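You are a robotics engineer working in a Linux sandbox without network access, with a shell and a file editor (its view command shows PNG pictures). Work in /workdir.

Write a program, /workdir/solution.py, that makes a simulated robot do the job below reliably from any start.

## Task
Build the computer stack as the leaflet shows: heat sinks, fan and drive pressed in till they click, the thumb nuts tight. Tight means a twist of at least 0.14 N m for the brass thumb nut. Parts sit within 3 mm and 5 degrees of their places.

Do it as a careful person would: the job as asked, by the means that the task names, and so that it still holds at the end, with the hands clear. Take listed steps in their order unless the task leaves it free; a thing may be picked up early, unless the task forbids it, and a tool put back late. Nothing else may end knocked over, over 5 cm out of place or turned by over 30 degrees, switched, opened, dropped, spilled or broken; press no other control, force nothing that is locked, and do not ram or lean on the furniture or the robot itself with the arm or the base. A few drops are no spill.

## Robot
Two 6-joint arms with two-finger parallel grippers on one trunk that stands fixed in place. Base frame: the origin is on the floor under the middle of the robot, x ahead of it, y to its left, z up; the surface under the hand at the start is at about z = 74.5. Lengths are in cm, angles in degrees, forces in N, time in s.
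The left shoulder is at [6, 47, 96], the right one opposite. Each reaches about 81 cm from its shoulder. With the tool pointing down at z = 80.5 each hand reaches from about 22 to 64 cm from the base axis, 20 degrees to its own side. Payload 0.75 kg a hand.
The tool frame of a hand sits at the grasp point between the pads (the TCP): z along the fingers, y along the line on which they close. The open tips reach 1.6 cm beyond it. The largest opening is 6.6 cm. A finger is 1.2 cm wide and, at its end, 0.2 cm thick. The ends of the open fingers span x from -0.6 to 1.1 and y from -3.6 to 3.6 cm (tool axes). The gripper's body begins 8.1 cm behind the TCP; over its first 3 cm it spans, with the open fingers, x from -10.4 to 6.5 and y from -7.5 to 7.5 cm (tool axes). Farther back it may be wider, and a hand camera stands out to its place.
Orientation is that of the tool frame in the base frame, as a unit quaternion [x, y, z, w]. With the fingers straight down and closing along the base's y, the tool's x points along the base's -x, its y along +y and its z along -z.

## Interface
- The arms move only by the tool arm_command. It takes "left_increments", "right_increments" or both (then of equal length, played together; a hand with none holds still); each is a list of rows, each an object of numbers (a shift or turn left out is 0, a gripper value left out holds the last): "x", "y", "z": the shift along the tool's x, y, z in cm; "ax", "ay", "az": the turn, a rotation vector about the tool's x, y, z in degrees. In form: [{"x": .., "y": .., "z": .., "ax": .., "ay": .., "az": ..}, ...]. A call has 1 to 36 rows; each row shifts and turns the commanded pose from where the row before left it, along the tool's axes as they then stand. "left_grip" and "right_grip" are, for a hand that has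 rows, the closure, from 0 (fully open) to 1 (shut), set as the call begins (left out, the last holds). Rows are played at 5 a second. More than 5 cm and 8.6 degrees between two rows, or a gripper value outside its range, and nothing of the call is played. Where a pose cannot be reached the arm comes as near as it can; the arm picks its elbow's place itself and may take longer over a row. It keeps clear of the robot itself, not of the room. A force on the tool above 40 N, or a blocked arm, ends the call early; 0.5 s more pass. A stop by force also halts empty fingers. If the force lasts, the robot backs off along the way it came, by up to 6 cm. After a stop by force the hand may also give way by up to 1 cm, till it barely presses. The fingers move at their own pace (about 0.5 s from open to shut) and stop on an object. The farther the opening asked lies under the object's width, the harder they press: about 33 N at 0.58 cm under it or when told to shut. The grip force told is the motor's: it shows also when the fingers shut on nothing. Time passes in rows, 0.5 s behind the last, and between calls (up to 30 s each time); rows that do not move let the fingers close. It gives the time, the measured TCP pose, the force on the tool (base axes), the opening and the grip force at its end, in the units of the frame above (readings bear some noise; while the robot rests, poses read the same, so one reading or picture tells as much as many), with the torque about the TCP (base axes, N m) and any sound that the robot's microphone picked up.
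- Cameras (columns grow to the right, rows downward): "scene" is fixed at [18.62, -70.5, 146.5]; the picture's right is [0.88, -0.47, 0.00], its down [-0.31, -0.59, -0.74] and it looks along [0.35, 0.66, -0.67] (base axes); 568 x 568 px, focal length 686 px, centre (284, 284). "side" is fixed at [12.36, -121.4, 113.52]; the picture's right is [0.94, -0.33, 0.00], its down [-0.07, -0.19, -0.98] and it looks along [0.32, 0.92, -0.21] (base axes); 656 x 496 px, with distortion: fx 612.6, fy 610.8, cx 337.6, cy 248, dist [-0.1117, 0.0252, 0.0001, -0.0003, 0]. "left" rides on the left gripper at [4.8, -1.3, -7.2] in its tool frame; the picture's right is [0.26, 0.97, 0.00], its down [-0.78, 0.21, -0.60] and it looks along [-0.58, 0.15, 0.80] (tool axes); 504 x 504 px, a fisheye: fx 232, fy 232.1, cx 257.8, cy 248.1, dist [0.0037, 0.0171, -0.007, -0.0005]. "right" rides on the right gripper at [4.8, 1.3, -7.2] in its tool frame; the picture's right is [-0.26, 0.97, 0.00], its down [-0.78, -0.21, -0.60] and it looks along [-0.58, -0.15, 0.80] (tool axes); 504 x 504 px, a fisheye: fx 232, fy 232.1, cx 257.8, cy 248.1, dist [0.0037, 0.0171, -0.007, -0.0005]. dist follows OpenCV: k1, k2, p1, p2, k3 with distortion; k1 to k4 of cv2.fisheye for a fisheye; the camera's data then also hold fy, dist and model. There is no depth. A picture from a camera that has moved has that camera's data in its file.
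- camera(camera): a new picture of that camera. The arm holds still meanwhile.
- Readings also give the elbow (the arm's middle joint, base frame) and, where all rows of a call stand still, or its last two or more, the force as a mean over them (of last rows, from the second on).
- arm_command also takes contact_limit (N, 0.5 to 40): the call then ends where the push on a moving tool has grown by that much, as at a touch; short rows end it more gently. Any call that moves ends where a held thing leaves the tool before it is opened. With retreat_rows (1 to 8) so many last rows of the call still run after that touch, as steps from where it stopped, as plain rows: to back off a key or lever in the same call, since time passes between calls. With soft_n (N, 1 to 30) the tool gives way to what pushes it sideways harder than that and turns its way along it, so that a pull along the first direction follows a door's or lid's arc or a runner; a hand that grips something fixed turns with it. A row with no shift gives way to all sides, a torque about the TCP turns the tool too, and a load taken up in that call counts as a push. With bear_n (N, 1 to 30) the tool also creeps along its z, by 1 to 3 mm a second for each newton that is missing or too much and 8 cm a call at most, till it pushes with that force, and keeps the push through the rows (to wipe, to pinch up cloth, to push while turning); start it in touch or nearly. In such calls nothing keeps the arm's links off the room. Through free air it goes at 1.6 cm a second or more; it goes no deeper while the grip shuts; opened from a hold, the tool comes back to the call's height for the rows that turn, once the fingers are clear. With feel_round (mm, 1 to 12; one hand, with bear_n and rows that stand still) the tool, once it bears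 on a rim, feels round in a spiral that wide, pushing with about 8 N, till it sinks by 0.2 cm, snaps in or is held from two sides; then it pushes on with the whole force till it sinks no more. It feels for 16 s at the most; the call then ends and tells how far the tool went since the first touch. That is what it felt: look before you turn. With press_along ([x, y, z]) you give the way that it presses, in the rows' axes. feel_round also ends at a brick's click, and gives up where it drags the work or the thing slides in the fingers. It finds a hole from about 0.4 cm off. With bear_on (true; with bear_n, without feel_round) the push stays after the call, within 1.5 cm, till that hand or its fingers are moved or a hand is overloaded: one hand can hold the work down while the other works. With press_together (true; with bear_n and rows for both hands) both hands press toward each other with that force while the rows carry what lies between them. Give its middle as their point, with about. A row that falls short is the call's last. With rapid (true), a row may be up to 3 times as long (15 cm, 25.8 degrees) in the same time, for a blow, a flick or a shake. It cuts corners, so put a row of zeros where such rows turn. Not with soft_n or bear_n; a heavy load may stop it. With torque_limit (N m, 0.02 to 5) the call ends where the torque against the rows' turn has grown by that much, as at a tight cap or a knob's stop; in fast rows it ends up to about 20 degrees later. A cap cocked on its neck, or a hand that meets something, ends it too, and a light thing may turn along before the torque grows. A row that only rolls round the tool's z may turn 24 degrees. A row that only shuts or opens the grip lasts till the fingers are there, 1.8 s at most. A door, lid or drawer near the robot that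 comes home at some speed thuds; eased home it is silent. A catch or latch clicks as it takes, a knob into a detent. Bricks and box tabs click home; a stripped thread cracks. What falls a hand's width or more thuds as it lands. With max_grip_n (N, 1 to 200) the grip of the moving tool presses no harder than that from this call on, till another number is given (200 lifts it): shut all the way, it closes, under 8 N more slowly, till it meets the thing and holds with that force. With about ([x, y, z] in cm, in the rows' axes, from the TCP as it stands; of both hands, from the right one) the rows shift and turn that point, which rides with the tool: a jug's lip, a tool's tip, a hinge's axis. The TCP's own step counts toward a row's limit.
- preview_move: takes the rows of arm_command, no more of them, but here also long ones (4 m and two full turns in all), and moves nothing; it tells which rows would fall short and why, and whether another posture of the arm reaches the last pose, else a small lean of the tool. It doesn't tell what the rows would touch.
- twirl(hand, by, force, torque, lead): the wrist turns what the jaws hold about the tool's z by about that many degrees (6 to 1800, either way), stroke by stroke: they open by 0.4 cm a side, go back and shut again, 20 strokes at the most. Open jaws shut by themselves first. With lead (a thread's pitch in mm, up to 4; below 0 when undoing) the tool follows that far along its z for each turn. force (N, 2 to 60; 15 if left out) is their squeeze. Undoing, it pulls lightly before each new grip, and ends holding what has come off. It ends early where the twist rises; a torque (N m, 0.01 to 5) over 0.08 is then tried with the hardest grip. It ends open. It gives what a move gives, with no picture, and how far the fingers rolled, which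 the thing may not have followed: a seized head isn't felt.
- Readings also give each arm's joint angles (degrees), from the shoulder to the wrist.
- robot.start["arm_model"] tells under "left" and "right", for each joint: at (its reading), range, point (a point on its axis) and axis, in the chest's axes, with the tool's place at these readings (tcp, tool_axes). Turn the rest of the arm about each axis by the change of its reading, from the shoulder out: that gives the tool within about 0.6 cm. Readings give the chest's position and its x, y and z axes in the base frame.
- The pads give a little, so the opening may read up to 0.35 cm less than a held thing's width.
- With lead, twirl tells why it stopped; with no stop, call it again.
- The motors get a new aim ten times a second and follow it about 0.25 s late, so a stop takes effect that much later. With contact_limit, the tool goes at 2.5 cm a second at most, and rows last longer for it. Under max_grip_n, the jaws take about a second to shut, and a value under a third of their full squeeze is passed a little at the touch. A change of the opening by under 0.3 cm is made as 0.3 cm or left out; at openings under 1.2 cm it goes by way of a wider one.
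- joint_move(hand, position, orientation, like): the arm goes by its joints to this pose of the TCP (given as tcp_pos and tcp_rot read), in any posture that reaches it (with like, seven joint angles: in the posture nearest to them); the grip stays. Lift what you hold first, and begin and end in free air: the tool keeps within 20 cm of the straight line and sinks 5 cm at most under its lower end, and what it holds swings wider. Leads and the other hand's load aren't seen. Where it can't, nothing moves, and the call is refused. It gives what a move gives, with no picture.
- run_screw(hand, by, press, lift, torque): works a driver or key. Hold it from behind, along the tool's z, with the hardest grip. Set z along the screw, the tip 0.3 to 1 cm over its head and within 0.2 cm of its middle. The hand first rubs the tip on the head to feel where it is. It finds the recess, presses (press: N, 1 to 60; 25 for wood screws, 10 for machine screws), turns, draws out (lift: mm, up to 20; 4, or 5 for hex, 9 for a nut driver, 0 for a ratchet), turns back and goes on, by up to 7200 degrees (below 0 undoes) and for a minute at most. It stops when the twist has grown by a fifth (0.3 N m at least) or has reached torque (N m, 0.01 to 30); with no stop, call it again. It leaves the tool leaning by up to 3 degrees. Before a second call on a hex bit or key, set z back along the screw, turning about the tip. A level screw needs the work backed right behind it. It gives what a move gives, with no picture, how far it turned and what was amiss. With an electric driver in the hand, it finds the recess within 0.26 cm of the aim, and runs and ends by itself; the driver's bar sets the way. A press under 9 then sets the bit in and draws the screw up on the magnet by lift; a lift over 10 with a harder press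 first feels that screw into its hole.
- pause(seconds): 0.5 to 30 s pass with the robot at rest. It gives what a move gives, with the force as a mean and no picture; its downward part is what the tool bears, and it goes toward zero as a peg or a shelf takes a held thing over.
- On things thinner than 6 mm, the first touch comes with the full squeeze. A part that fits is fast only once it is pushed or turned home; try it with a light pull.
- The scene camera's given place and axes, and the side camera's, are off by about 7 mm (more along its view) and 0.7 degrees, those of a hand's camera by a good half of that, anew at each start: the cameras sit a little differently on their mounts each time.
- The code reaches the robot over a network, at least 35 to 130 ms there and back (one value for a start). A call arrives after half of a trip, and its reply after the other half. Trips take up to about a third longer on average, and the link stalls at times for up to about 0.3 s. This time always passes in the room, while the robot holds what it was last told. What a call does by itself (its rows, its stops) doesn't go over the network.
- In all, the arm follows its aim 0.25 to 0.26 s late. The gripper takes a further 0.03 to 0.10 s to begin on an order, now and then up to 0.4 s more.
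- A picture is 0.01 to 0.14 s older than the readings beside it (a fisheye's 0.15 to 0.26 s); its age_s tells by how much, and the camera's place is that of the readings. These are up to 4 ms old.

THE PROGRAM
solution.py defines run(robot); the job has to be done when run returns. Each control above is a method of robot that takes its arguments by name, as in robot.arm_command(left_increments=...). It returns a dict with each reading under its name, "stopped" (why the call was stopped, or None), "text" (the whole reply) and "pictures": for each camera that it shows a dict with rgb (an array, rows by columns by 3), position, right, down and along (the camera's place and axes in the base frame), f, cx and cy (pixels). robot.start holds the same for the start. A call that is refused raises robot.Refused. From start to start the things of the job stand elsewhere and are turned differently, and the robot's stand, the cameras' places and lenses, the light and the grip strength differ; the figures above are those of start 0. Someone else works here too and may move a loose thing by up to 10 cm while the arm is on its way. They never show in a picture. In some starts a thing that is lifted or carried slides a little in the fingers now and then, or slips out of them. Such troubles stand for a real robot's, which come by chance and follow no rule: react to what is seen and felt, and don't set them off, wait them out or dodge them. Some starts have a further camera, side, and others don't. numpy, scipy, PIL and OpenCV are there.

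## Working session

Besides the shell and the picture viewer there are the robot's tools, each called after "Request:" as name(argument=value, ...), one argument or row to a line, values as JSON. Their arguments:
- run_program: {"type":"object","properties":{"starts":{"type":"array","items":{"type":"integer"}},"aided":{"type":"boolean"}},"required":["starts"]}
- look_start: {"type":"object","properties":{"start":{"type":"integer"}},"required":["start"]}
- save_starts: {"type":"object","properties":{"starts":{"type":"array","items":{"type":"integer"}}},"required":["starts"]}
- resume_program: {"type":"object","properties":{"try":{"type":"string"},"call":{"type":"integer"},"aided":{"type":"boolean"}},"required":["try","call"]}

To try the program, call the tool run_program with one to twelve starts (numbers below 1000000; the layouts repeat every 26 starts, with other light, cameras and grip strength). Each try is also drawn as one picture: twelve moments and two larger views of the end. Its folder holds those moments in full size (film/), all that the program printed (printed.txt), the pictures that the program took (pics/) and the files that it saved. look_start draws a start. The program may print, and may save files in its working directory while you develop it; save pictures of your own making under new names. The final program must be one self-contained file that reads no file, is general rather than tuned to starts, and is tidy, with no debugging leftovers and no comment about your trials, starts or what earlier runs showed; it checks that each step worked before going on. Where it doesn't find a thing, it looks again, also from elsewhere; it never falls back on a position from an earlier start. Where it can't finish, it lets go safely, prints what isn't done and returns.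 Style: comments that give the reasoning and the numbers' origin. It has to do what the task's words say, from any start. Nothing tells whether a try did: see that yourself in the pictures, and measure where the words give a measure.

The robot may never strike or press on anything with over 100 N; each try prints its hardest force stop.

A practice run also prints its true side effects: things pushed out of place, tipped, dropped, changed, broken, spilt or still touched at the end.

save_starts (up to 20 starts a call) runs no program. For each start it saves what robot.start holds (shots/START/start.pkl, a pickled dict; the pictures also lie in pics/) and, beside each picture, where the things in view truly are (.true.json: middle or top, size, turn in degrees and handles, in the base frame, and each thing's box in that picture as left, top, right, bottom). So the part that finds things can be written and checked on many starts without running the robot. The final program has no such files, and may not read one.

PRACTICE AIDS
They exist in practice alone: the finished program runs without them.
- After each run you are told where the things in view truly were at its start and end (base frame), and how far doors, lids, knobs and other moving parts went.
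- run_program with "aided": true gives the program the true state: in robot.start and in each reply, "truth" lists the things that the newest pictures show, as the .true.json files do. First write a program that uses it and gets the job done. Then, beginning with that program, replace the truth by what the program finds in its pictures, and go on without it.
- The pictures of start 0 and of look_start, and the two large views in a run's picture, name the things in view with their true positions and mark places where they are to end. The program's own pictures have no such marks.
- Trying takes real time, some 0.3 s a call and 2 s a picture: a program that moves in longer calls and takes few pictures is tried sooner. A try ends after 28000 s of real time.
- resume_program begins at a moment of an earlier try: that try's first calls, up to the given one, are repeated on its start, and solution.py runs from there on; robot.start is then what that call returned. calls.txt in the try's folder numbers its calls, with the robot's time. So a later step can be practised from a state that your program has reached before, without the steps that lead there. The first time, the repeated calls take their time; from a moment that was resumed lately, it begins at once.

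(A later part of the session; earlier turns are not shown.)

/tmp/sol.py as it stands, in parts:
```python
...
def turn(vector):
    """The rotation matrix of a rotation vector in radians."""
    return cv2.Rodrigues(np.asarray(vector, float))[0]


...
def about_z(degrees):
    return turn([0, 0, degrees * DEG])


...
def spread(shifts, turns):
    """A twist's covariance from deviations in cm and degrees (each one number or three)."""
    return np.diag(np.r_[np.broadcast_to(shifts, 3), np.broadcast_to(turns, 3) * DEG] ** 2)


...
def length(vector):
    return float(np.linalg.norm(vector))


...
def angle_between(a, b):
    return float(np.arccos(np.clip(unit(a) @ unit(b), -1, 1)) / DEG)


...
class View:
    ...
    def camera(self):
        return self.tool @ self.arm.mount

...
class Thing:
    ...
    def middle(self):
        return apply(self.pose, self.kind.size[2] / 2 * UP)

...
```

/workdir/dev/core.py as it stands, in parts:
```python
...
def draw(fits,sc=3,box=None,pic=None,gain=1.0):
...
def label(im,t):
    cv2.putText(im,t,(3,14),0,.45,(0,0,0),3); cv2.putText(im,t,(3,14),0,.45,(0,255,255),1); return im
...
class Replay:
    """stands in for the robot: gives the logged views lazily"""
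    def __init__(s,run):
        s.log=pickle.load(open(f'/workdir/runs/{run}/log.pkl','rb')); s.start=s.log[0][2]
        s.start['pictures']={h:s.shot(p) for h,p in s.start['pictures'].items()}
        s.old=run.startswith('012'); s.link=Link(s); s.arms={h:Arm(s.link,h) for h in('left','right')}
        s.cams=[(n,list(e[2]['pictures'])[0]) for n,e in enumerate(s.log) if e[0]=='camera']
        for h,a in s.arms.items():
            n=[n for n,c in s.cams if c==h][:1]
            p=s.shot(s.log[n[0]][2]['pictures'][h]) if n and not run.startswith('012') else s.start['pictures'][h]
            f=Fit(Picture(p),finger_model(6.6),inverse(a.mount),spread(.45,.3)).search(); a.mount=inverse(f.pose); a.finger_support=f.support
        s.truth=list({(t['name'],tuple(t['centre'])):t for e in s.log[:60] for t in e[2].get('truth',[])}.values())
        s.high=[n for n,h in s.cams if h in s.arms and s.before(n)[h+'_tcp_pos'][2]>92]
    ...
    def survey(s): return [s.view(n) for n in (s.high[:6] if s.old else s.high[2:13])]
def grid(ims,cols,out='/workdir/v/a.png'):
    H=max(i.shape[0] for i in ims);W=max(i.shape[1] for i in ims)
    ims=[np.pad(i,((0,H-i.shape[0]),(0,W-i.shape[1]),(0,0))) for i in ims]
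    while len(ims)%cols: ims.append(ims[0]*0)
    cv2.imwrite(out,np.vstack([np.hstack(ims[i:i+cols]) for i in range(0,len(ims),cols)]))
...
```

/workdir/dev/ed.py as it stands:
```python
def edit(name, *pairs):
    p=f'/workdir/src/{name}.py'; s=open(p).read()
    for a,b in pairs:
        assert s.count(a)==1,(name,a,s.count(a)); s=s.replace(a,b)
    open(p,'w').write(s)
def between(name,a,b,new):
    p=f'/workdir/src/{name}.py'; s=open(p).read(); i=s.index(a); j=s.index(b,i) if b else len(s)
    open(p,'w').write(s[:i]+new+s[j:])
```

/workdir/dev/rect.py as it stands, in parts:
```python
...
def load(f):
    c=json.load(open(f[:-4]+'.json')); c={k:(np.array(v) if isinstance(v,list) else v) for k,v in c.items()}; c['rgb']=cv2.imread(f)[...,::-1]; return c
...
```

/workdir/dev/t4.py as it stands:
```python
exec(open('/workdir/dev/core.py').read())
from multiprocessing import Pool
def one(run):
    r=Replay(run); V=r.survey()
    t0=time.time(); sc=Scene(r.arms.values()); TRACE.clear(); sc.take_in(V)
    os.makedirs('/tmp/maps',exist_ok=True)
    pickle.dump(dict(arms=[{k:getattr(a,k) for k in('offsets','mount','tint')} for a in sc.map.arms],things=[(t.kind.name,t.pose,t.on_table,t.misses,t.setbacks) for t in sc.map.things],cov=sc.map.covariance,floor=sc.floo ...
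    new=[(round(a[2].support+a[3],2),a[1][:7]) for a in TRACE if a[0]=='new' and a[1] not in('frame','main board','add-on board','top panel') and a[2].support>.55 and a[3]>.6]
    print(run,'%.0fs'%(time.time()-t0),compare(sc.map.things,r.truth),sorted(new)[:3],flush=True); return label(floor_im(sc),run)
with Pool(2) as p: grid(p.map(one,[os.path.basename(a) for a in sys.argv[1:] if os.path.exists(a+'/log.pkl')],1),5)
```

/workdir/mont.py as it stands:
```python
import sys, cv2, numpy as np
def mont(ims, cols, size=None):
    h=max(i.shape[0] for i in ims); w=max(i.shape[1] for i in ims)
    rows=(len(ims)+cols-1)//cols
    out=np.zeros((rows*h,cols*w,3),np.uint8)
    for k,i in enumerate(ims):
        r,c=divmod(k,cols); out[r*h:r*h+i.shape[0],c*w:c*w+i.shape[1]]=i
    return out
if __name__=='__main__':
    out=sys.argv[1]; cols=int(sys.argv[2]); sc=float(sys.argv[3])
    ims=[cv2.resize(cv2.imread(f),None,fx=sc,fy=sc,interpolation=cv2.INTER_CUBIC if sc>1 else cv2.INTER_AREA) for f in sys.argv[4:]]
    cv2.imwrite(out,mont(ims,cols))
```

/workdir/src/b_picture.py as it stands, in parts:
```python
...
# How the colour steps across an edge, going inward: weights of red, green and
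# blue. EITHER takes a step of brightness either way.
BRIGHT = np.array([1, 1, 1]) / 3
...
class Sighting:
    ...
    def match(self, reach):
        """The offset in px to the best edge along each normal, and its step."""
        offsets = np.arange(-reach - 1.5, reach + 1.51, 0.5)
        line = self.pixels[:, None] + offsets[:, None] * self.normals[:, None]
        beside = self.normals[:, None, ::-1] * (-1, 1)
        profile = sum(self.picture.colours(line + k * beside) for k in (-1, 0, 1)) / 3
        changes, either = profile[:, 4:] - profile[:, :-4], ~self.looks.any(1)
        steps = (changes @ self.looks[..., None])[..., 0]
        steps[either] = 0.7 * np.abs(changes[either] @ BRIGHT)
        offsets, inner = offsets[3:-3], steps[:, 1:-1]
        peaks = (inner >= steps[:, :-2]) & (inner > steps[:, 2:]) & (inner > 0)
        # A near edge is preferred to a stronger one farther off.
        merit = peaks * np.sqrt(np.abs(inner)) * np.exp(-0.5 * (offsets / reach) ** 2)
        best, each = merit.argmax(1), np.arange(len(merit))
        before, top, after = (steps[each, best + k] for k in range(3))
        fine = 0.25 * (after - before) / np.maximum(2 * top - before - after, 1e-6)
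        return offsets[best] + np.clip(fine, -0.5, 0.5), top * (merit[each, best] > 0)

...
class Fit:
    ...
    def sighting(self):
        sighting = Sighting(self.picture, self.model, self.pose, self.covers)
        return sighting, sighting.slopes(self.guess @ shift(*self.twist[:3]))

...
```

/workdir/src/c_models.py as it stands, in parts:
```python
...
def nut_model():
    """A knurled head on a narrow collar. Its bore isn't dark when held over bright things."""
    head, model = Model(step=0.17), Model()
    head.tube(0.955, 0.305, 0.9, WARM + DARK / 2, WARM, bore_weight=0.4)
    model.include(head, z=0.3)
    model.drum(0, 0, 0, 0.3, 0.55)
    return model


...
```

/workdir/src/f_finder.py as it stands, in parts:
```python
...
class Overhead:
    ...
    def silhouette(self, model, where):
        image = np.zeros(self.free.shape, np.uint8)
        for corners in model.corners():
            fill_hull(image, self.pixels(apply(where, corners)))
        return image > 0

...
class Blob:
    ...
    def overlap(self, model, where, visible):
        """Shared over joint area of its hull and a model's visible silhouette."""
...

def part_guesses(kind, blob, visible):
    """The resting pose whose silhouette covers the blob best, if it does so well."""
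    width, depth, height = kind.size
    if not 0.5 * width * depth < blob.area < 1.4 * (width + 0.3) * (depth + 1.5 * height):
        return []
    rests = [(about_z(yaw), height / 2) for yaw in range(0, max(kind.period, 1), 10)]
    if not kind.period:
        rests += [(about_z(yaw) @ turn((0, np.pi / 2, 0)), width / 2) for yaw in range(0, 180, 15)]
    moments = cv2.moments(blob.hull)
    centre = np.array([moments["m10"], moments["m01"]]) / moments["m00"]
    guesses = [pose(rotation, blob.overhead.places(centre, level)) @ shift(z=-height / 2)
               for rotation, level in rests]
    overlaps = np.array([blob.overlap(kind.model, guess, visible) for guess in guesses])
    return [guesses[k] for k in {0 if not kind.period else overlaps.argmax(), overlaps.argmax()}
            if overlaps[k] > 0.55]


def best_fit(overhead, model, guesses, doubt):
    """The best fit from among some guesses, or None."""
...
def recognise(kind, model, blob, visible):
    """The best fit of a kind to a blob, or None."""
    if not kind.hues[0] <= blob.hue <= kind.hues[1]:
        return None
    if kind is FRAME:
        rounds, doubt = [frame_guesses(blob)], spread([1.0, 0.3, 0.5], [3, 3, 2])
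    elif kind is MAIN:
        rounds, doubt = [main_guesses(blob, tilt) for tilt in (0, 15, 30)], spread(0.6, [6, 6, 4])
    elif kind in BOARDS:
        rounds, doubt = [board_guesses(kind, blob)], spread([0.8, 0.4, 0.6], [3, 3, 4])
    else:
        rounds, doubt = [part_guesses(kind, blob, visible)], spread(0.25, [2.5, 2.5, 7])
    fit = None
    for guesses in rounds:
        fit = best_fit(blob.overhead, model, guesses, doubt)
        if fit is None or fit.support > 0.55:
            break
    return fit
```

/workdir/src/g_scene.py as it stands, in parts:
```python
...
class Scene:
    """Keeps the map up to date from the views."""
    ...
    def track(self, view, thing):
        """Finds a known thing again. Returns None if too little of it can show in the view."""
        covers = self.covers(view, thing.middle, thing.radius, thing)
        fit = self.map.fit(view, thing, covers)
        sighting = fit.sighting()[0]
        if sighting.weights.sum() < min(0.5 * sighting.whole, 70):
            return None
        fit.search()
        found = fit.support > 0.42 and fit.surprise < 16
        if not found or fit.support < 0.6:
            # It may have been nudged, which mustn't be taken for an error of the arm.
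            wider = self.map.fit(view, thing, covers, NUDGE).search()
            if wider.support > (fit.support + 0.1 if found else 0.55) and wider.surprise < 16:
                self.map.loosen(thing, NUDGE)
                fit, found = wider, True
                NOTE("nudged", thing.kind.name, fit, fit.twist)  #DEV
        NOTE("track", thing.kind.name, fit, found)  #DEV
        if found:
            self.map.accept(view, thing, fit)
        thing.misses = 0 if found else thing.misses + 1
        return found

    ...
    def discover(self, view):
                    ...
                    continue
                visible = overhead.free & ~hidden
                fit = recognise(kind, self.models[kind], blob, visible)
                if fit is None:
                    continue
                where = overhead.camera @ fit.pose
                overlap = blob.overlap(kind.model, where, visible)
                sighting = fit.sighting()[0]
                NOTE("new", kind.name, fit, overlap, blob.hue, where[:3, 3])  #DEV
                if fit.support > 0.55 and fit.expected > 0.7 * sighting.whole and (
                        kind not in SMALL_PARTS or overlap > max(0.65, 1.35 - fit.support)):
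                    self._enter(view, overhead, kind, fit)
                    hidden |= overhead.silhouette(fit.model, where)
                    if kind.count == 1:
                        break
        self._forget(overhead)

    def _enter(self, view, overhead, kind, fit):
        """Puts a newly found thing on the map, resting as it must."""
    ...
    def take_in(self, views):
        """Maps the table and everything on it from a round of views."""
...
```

```bash
cd /workdir; sed -i 's/for e in s.log\[:60\] for t/for e in s.log[:33] for t/' dev/core.py; cat > /tmp/m.py <<'E'
exec(open('/workdir/dev/core.py').read())
ims=[]
def NOTE(tag,*a):
    if tag=='track' and not a[2]:
        w=cur.camera@a[1].pose; ang=angle_between(cur.camera[:3,3]-w[:3,3],UP)
        ims.append(label(draw([a[1]],150),'%s %d %.2f'%(a[0][:5],ang,a[1].support)))
old=Scene.update
def upd(s,view,**k):
    global cur; cur=view; old(s,view,**k)
Scene.update=upd
for run in ('019_start29','019_start32','019_start31','019_start36','019_start26'):
    r=Replay(run); sc=Scene(r.arms.values()); sc.take_in(r.survey())
grid(ims,10)
E
python3 /tmp/m.py
```

```text
(no output)
```

View /workdir/v/a.png

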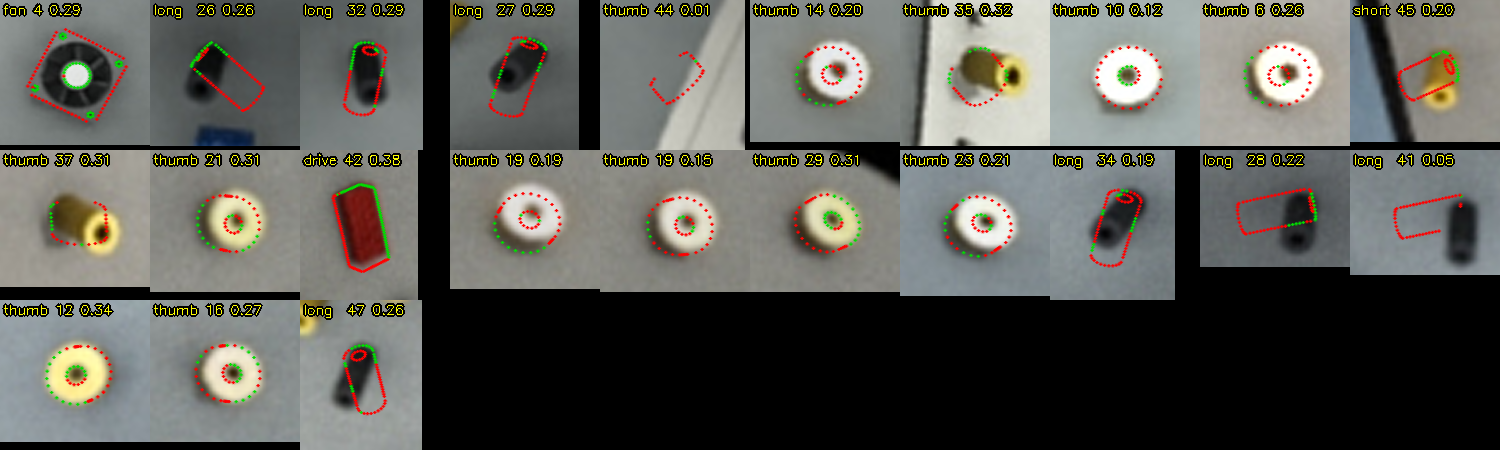

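```bash
cd /workdir; cat > /tmp/e.py <<'E'
exec(open('/workdir/dev/ed.py').read())
edit('b_picture',
("# blue. EITHER takes a step of brightness either way.","# blue. EITHER takes any step."),
("steps[either] = 0.7 * np.abs(changes[either] @ BRIGHT)","steps[either] = 0.4 * np.linalg.norm(changes[either], axis=-1)"))
edit('c_models',
('''    """A knurled head on a narrow collar. Its bore isn't dark when held over bright things."""''',
 '''    """A knurled head on a narrow collar. Its top may glare white, and its bore be lit."""'''),
("WARM + DARK / 2, WARM, bore_weight=0.4)","WARM + DARK / 2, EITHER, bore_weight=0.4)"))
edit('f_finder',
('''def part_guesses(kind, blob, visible):
    """The resting pose whose silhouette covers the blob best, if it does so well."""
''','''def part_guesses(kind, blob, visible, lying):
    """The resting pose whose silhouette covers the blob best, if it does so well."""
'''),
('''    if not kind.period:
        rests += [(about_z(yaw) @ turn((0, np.pi / 2, 0)), width / 2) for yaw in range(0, 180, 15)]
''','''    if lying:
        rests = [(about_z(yaw) @ turn((0, np.pi / 2, 0)), width / 2) for yaw in range(0, 180, 15)]
'''),
('''    return [guesses[k] for k in {0 if not kind.period else overlaps.argmax(), overlaps.argmax()}
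            if overlaps[k] > 0.55]
''','''    return [guesses[overlaps.argmax()]] if overlaps.max() > 0.55 else []
'''),
('''        rounds, doubt = [part_guesses(kind, blob, visible)], spread(0.25, [2.5, 2.5, 7])
    fit = None
    for guesses in rounds:
        fit = best_fit(blob.overhead, model, guesses, doubt)
        if fit is None or fit.support > 0.55:
            break
    return fit
''','''        rounds = (part_guesses(kind, blob, visible, lying) for lying in range(2 - bool(kind.period)))
        doubt = spread(0.25, [2.5, 2.5, 7])
    # The likelier poses come first, and a later one has to fit clearly better.
    best = None
    for guesses in rounds:
        fit = best_fit(blob.overhead, model, guesses, doubt)
        if fit and (best is None or fit.support > best.support + 0.1):
            best = fit
        if best and best.support > 0.62:
            break
    return best
'''))
E
python3 /tmp/e.py; sed -i 's/(round(a\[2\].support+a\[3\],2),/(float(round(a[2].support+a[3],2)),/' dev/t4.py; python3 dev/t4.py runs/019_* runs/013_*; python3 /tmp/m.py
```

```text
019_start26 18s nuts 4 maxerr [0.69 0.36 0.55] OFF add-on board yaw 0 tilt 2/0 dz 0.47; OFF top panel yaw 0 tilt 1/0 dz 0.55; OFF small heat sink yaw -5 tilt 0/0 dz -0.00 [(1.35, 'long sp'), (1.39, 'long sp'), (1.43, 'small h')]
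019_start27 18s nuts 4 maxerr [0.84 0.22 0.1 ]  [(1.29, 'long sp'), (1.46, 'small h'), (1.57, 'long sp')]
019_start29 18s nuts 3 maxerr [0.77 0.33 0.58] OFF short spacer yaw 0 tilt 0/0 dz -0.58 [(1.4, 'thumb n'), (1.47, 'long sp'), (1.49, 'long sp')]
019_start30 21s nuts 4 maxerr [0.58 0.19 0.17] MISSING fan [37.6, 21.0, 75.1] tilt 0 [(1.44, 'short s'), (1.45, 'small h'), (1.52, 'short s')]
019_start31 20s nuts 4 maxerr [0.33 0.17 0.31] OFF top panel yaw 0 tilt 0/0 dz 0.31 [(1.5, 'short s'), (1.54, 'long sp'), (1.57, 'small h')]
019_start32 18s nuts 4 maxerr [0.82 0.86 0.19] MISSING short spacer [46.8, -0.3, 75.6] tilt 0; OFF small heat sink yaw -9 tilt 0/0 dz -0.01 [(1.4, 'long sp'), (1.48, 'short s'), (1.5, 'short s')]
019_start33 18s nuts 4 maxerr [0.49 0.22 0.12]  [(1.56, 'thumb n'), (1.6, 'short s'), (1.61, 'long sp')]
019_start35 18s nuts 4 maxerr [0.27 0.54 0.05]  [(1.21, 'long sp'), (1.44, 'long sp'), (1.61, 'thumb n')]
019_start37 18s nuts 4 maxerr [0.36 0.2  0.21] MISSING fan [26.8, 13.7, 75.1] tilt 0 [(1.45, 'thumb n'), (1.52, 'small h'), (1.53, 'long sp')]
019_start36 19s nuts 4 maxerr [0.97 0.76 0.43] OFF add-on board yaw 0 tilt 1/0 dz 0.35; OFF top panel yaw 0 tilt 1/0 dz 0.43 [(1.34, 'long sp'), (1.4, 'long sp'), (1.4, 'small h')]
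013_start17 19s nuts 4 maxerr [0.47 0.29 0.14] MISSING long spacer [27.4, 3.2, 76.0] tilt 0 [(1.37, 'long sp'), (1.43, 'thumb n'), (1.46, 'short s')]
013_start2 22s nuts 4 maxerr [0.64 0.41 0.31] OFF main board yaw -0 tilt 1/0 dz 0.31; OFF top panel yaw -0 tilt 1/0 dz 0.27 [(1.25, 'thumb n'), (1.32, 'long sp'), (1.41, 'short s')]
013_start21 19s nuts 4 maxerr [0.79 0.37 0.07] OFF small heat sink yaw 5 tilt 0/0 dz 0.00 [(1.46, 'thumb n'), (1.46, 'thumb n'), (1.51, 'small h')]
```

View /workdir/v/a.png

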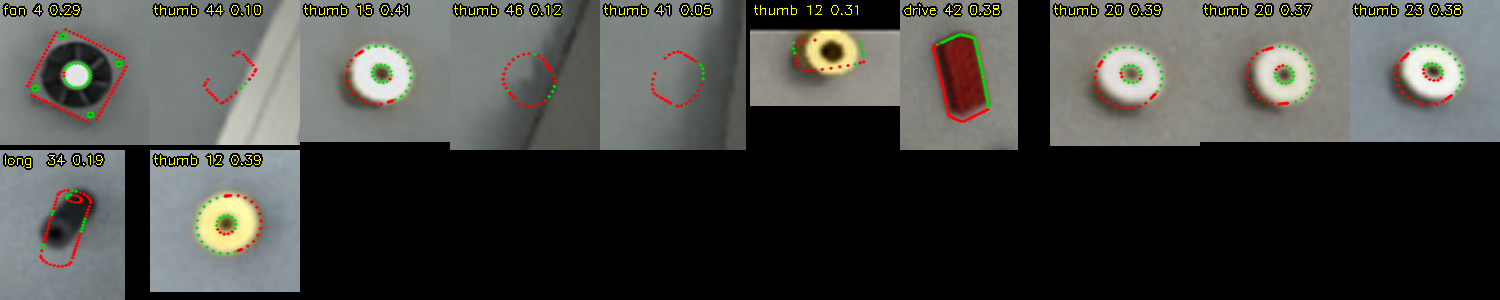

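```bash
cd /workdir; cat > dev/tr.py <<'E'
# tr.py run x y: traces what the survey did near a place
exec(open('/workdir/dev/core.py').read())
ims=[]
def NOTE(tag,*a):
    if tag in('track','new','nudged'):
        w=cur.camera@a[1].pose
        if length(w[:2,3]-P)<3.5:
            print('  ',k,tag,a[0],'sup %.2f exp %.0f'%(a[1].support,a[1].expected),w[:3,3],'tilt %.0f'%angle_between(w[:3,2],UP),[round(float(x),2) for x in a[2:4] if np.ndim(x)==0]); ims.append(label(draw([a[1]],150),f'{k} {tag} {a[0][:5]}'))
old=Scene.update; rm=Map.remove
def upd(s,view,**kw):
    global cur,k; cur=view; k+=1; old(s,view,**kw)
def remove(s,t):
    if length(t.middle[:2]-P)<3.5: print('  ',k,'removed',t.kind.name,t.middle,t.misses)
    rm(s,t)
Scene.update=upd; Map.remove=remove
for a in sys.argv[1:]:
    run,x,y=a.split(','); P=np.array([float(x),float(y)]); k=-1; print(a)
    r=Replay(run); sc=Scene(r.arms.values()); sc.take_in(r.survey())
grid(ims,10)
E
python3 dev/tr.py 019_start32,46.8,-.3 013_start17,27.4,3.2 019_start29,41,-8
```

```text
019_start32,46.8,-.3
   1 new short spacer sup 0.65 exp 36 [46.43 -0.06 74.64] tilt 0 [0.9, 44.79]
   1 new thumb nut sup 0.76 exp 25 [45.65 -0.25 75.27] tilt 91 [0.78, 44.79]
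   5 track thumb nut sup 0.55 exp 29 [45.64 -0.11 75.45] tilt 90 [1.0]
   8 track thumb nut sup 0.54 exp 30 [45.89  0.16 75.47] tilt 90 [1.0]
   10 track thumb nut sup 0.31 exp 22 [45.82  0.04 75.45] tilt 90 [0.0]
   10 new short spacer sup 0.73 exp 26 [46.52  0.04 74.46] tilt 0 [0.91, 49.38]
   10 removed thumb nut [46.38  0.11 75.45] 1
013_start17,27.4,3.2
   0 new long spacer sup 0.75 exp 50 [27.06  2.64 74.86] tilt 3 [0.62, -36.33]
   5 new long spacer sup 0.81 exp 25 [26.66  2.98 74.78] tilt 1 [0.0, -114.09]
   6 new long spacer sup 0.92 exp 70 [26.71  3.03 74.48] tilt 1 [0.65, 46.04]
019_start29,41,-8
   0 new thumb nut sup 0.80 exp 40 [40.06 -7.98 75.35] tilt 1 [0.8, 37.46]
   5 track thumb nut sup 0.74 exp 40 [40.72 -8.22 74.51] tilt 0 [1.0]
   6 track thumb nut sup 0.78 exp 40 [40.51 -8.54 74.53] tilt 0 [1.0]
   7 track thumb nut sup 0.74 exp 40 [40.79 -8.15 74.52] tilt 0 [1.0]
   8 track thumb nut sup 0.58 exp 40 [41.39 -7.74 74.51] tilt 0 [1.0]
```

```bash
cd /workdir; cat > /tmp/e.py <<'E'
exec(open('/workdir/dev/ed.py').read())
edit('g_scene',
('''                sighting = fit.sighting()[0]
                NOTE("new", kind.name, fit, overlap, blob.hue, where[:3, 3])  #DEV
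                if fit.support > 0.55 and fit.expected > 0.7 * sighting.whole and (
                        kind not in SMALL_PARTS or overlap > max(0.65, 1.35 - fit.support)):
                    self._enter(view, overhead, kind, fit)
                    hidden |= overhead.silhouette(fit.model, where)
                    if kind.count == 1:
''','''                NOTE("new", kind.name, fit, overlap, blob.hue, where[:3, 3])  #DEV
                # Shadows that pass for parts reach about 0.55 in support and 0.65 in overlap.
                if fit.support < 0.55 or (kind in SMALL_PARTS and fit.support + overlap < 1.35):
                    continue
                hidden |= overhead.silhouette(fit.model, where)
                if fit.expected > 0.7 * fit.sighting()[0].whole:
                    self._enter(view, overhead, kind, fit)
                    if kind.count == 1:
'''),
("found = fit.support > 0.42 and fit.surprise < 16","found = fit.support > (0.35 if thing.kind is NUT else 0.42) and fit.surprise < 16"))
E
python3 /tmp/e.py; python3 - <<'E'
exec(open('/workdir/dev/core.py').read())
S=pickle.load(open('/workdir/runs/019_start29/states.pkl','rb')); st=pickle.loads(list(S.values())[0]); print([t[1][:3,3] for t in st['things'] if t[0]=='thumb nut'])
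print([t[1][:3,3] for t in pickle.load(open('/tmp/maps/019_start29.pkl','rb'))['things'] if t[0]=='thumb nut'])
E
```

```text
[array([41.73, -7.94, 74.51]), array([26.83,  2.98, 74.5 ]), array([33.08, 13.92, 74.5 ]), array([51.74, 29.21, 74.51])]
[array([41.35, -7.74, 74.5 ]), array([32.72, 13.88, 74.5 ]), array([51.33, 29.01, 74.5 ])]
```

```bash
cd /workdir; python3 dev/tr.py 019_start29,26.8,3 019_start32,46.8,-.3 | head -n 30
```

```text
019_start29,26.8,3
   0 new short spacer sup 0.48 exp 38 [25.76  2.95 75.43] tilt 2 [0.77, 44.91]
   0 new thumb nut sup 0.55 exp 40 [25.64  3.02 75.45] tilt 1 [0.89, 44.91]
019_start32,46.8,-.3
   1 new short spacer sup 0.65 exp 36 [46.43 -0.06 74.64] tilt 0 [0.9, 44.79]
   2 new short spacer sup 0.70 exp 29 [46.13 -0.02 74.81] tilt 1 [0.0, 44.29]
   2 new thumb nut sup 0.54 exp 24 [46.02 -0.29 74.43] tilt 0 [0.76, 44.29]
   5 new short spacer sup 0.78 exp 60 [46.49  0.02 74.35] tilt 2 [0.94, 46.49]
   8 track short spacer sup 0.72 exp 60 [46.7   0.37 74.51] tilt 0 [1.0]
   10 track short spacer sup 0.73 exp 32 [46.53 -0.   74.48] tilt 0 [1.0]
```

```bash
cd /workdir; python3 - <<'E'
exec(open('/workdir/dev/ed.py').read())
edit('g_scene',("if fit.support < 0.55 or (kind in SMALL_PARTS and fit.support + overlap < 1.35):","if fit.support < (max(0.5, 1.35 - overlap) if kind in SMALL_PARTS else 0.55):"))
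E
grep -v " track " runs/013_start21/notes.txt | grep -B9 "slipped" | cut -c1-170; grep -h "left the tool\|leaves\|thud\|slid" runs/01[3-8]*/notes.txt | cut -c1-250 | head -n 12; grep -h " load " runs/013_start21/notes.txt | awk '{print $1,$4,$5,$0}' | python3 -c "
import sys,re
for l in sys.stdin:
    v=re.findall(r'\[([^\]]*)\]',l); a=[float(x) for x in v[0].split()]; b=[float(x) for x in v[1].split()]
    if max(map(abs,b))>3.5: print(l.split()[:3],a,b)"
```

```text
637 t1023 settle 2 0.06 [-0.02  0.06 -0.06]
638 t1024 move left [-0.16  0.02 -0.08] 0.00 [-6.1, 0.9, 3.2] 6.53
639 t1026 closed 5.78 5.90 [-0.    0.    0.02][ 0.  0. -0.]
640 t1028 move left [-0.28  0.08 -0.18] 0.00 [1.6, 0.4, -6.2] 5.78
641 t1028 load top panel sup 0.74 exp 274 sur 0 (0.74 0.74) [0.02 0.   0.01][ 0.  -0.1 -0. ] [0.36 0.   1.1 ]
642 t1029 call arm_command stopped in row 4 (left hand): the held thing left the tool; the commanded pose is now the measured one stopped in row 4 (left hand): the held t
642 t1029 move left [18.51 14.54 -0.19] 0.00 [-11.9, 3.9, 0.2] 0.00
643 t1031 move left [-0.01 -0.02 -0.94] 0.00 [0.6, -0.2, -5.7] 0.00
646 t1033 new top panel sup 0.91 exp 291 sur 0 0.30 -104.83 [55.95 33.57 75.62]
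646 t1033 trouble the top panel slipped out of the fingers
--
699 t1129 grasp left thumb nut [34.53  8.89 75.15] 0.00 0.03
700 t1131 move left [0.05 0.05 0.  ] 0.00 [-1.5, 0.4, -0.3] 3.00
701 t1132 move left [ 0.05 -0.08  0.1 ] 0.00 [0.9, -1.5, 2.9] 3.00
702 t1134 move left [-0.03  0.01 -0.09] 0.00 [0.6, -1.8, 3.3] 3.00
703 t1135 closed 1.75 1.80 [0.01 0.03 0.02][-0.  0. -0.]
704 t1136 move left [-0.05  0.17 -0.16] 0.00 [1.2, -0.3, -5.9] 0.40
705 t1138 call arm_command stopped in row 1 (left hand): the held thing left the tool; the commanded pose is now the measured one stopped in row 1 (left hand): the held t
705 t1138 move left [-0.07 -0.01 -8.67] 0.00 [-3.6, 3.7, 0.3] 0.00
708 t1140 new thumb nut sup 0.61 exp 46 sur 3 0.93 37.45 [34.57  9.11 74.83]
708 t1140 trouble the thumb nut slipped out of the fingers
642 t1029 call arm_command stopped in row 4 (left hand): the held thing left the tool; the commanded pose is now the measured one stopped in row 4 (left hand): the held thing left the tool; the commanded pose is now the measured one
705 t1138 call arm_command stopped in row 1 (left hand): the held thing left the tool; the commanded pose is now the measured one stopped in row 1 (left hand): the held thing left the tool; the commanded pose is now the measured one
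712 t1144 call arm_command stopped in row 3 (left hand): the held thing left the tool; the commanded pose is now the measured one stopped in row 3 (left hand): the held thing left the tool; the commanded pose is now the measured one
813 t1307 call arm_command stopped in row 19 (left hand): the force on the tool passed its limit at 40 N (the readings are from after the stop); the commanded pose is now the measured one heard: thud, thud | stops so far: 1, the hardest at 40 N | sto
810 t1309 call arm_command stopped in row 3 (left hand): the held thing left the tool; the commanded pose is now the measured one stopped in row 3 (left hand): the held thing left the tool; the commanded pose is now the measured one
['177', 'long', 'spacer'] [-0.32, 0.13, 0.34] [1.5, 3.6, -0.0]
['190', 'long', 'spacer'] [-0.37, 0.15, 0.51] [2.3, 3.7, -0.1]
```

```bash
cd /workdir; grep -h " call \| gap roll\|check nut" runs/018*/notes.txt | cut -c1-330 | tail -n 18; cat runs/018*/printed.txt | cut -c1-200 | tail -n 22
```

```text
756 t1216 gap roll [46.74 22.53 81.53] [0.05 0.01 2.28] [ 0.07 -0.01  2.09] -159.70 -0.01 1.75
759 t1221 check nut sup 0.62 exp 44 sur 0 [ 0.01 -0.01  0.03][ 0.   0.1 -0. ]
760 t1228 gap roll [46.73 22.54 81.53] [0.05 0.07 2.02] [0.05 0.03 1.97] -159.50 0.04 1.78
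763 t1233 check nut sup 0.59 exp 44 sur 1 [ 0.1   0.06 -0.05][-0.1 -0.1  0. ]
765 t1239 gap roll [46.82 22.61 81.53] [-0.05  0.06  1.83] [0.08 0.04 1.79] -159.70 0.06 1.78
768 t1244 check nut sup 0.59 exp 44 sur 2 [ 0.13  0.03 -0.1 ][-0.1 -0.1 -0. ]
770 t1250 gap roll [46.95 22.64 81.53] [-0.03  0.09  1.88] [-0.06  0.05  1.76] -159.80 -0.02 1.75
773 t1256 check nut sup 0.52 exp 44 sur 3 [ 0.04  0.01 -0.13][-0.1 -0.  -0. ]
775 t1262 gap roll [47.   22.65 81.53] [-0.03  0.05  1.76] [ 0.04 -0.04  1.86] -160.10 0.07 1.78
778 t1267 check nut sup 0.50 exp 44 sur 7 [ 0.15 -0.   -0.2 ][-0.1  0.  -0. ]
779 t1274 gap roll [47.15 22.64 81.53] [-0.06 -0.04  1.79] [0.02 0.08 1.69] -159.00 0.01 1.78
782 t1280 check nut sup 0.32 exp 44 sur 3 [ 0.09 -0.03 -0.13][-0.1  0.  -0. ]
786 t1286 call arm_command stopped in row 11 (left hand): the torque grew by the amount asked; the commanded pose is now the measured one stopped in row 11 (left hand): the torque grew by the amount asked; the commanded pose is now the measured one
786 t1286 gap roll [47.15 22.64 81.53] [ 0.03 -0.1   1.99] [-0.41  0.12  1.83] 30.20 -0.12 1.68
792 t1291 check nut sup 0.33 exp 44 sur 4 [ 0.07  0.11 -0.16][ 0.  0. -0.]
810 t1309 call arm_command stopped in row 3 (left hand): the held thing left the tool; the commanded pose is now the measured one stopped in row 3 (left hand): the held thing left the tool; the commanded pose is now the measured one
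left_wrist_torque: [-0.13, -0.13, -0.12]
left_grip_width: 1.68
left_grasp_force: 31.1
left_joint angles: [30.1, 33.4, 0.0, 85.3, 0.8, 64.3, 30.2]
left_elbow: [24.59, 36.2, 117.81 q7 30.8 w1.65 g31.2 Tz [-0.12, -0.11, -0.12] stopped in row 11 (left hand): the torque grew by the amount asked; the commanded pose is now the measured one 
open q7 160.7 w2.87 g0.1 Tz [0.02, 0.01, -0.05]  
shut q7 160.6 w1.72 g31.6 Tz [-0.02, -0.02, -0.02]  
 fine q7 153.6 w1.72 g31.6 Tz [0.2, 0.19, 0.18]  
 fine q7 144.4 w1.68 g31.0 Tz [0.01, -0.01, 0.03]  
 fine q7 137.1 w1.62 g30.7 Tz [0.17, 0.15, 0.12]  
 fine q7 128.9 w0.0 g24.2 Tz [-0.06, -0.04, 0.0] stopped in row 3 (left hand): the held thing left the tool; the commanded pose is now the measured one 
 fine q7 121.2 w0.0 g23.9 Tz [0.01, -0.01, 0.02]  
 fine q7 113.4 w0.0 g24.3 Tz [0.01, 0.0, 0.02]  
 fine q7 105.3 w0.0 g23.8 Tz [0.01, 0.02, 0.02]  
 fine q7 97.4 w0.0 g24.0 Tz [0.05, 0.02, 0.0]  
 fine q7 89.2 w0.0 g24.3 Tz [0.01, 0.02, 0.0]  
 fine q7 81.4 w0.0 g24.3 Tz [0.01, -0.01, 0.02]  
 fine q7 73.3 w0.0 g24.1 Tz [0.01, 0.01, 0.02]  
 fine q7 65.1 w0.0 g24.4 Tz [0.03, 0.06, -0.01]  
 fine q7 57.0 w0.0 g24.2 Tz [-0.01, 0.03, 0.03]  
 fine q7 49.0 w0.0 g24.0 Tz [0.03, 0.04, 0.02]  
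calls 848 sim 1343 real 316 cpu 35
```

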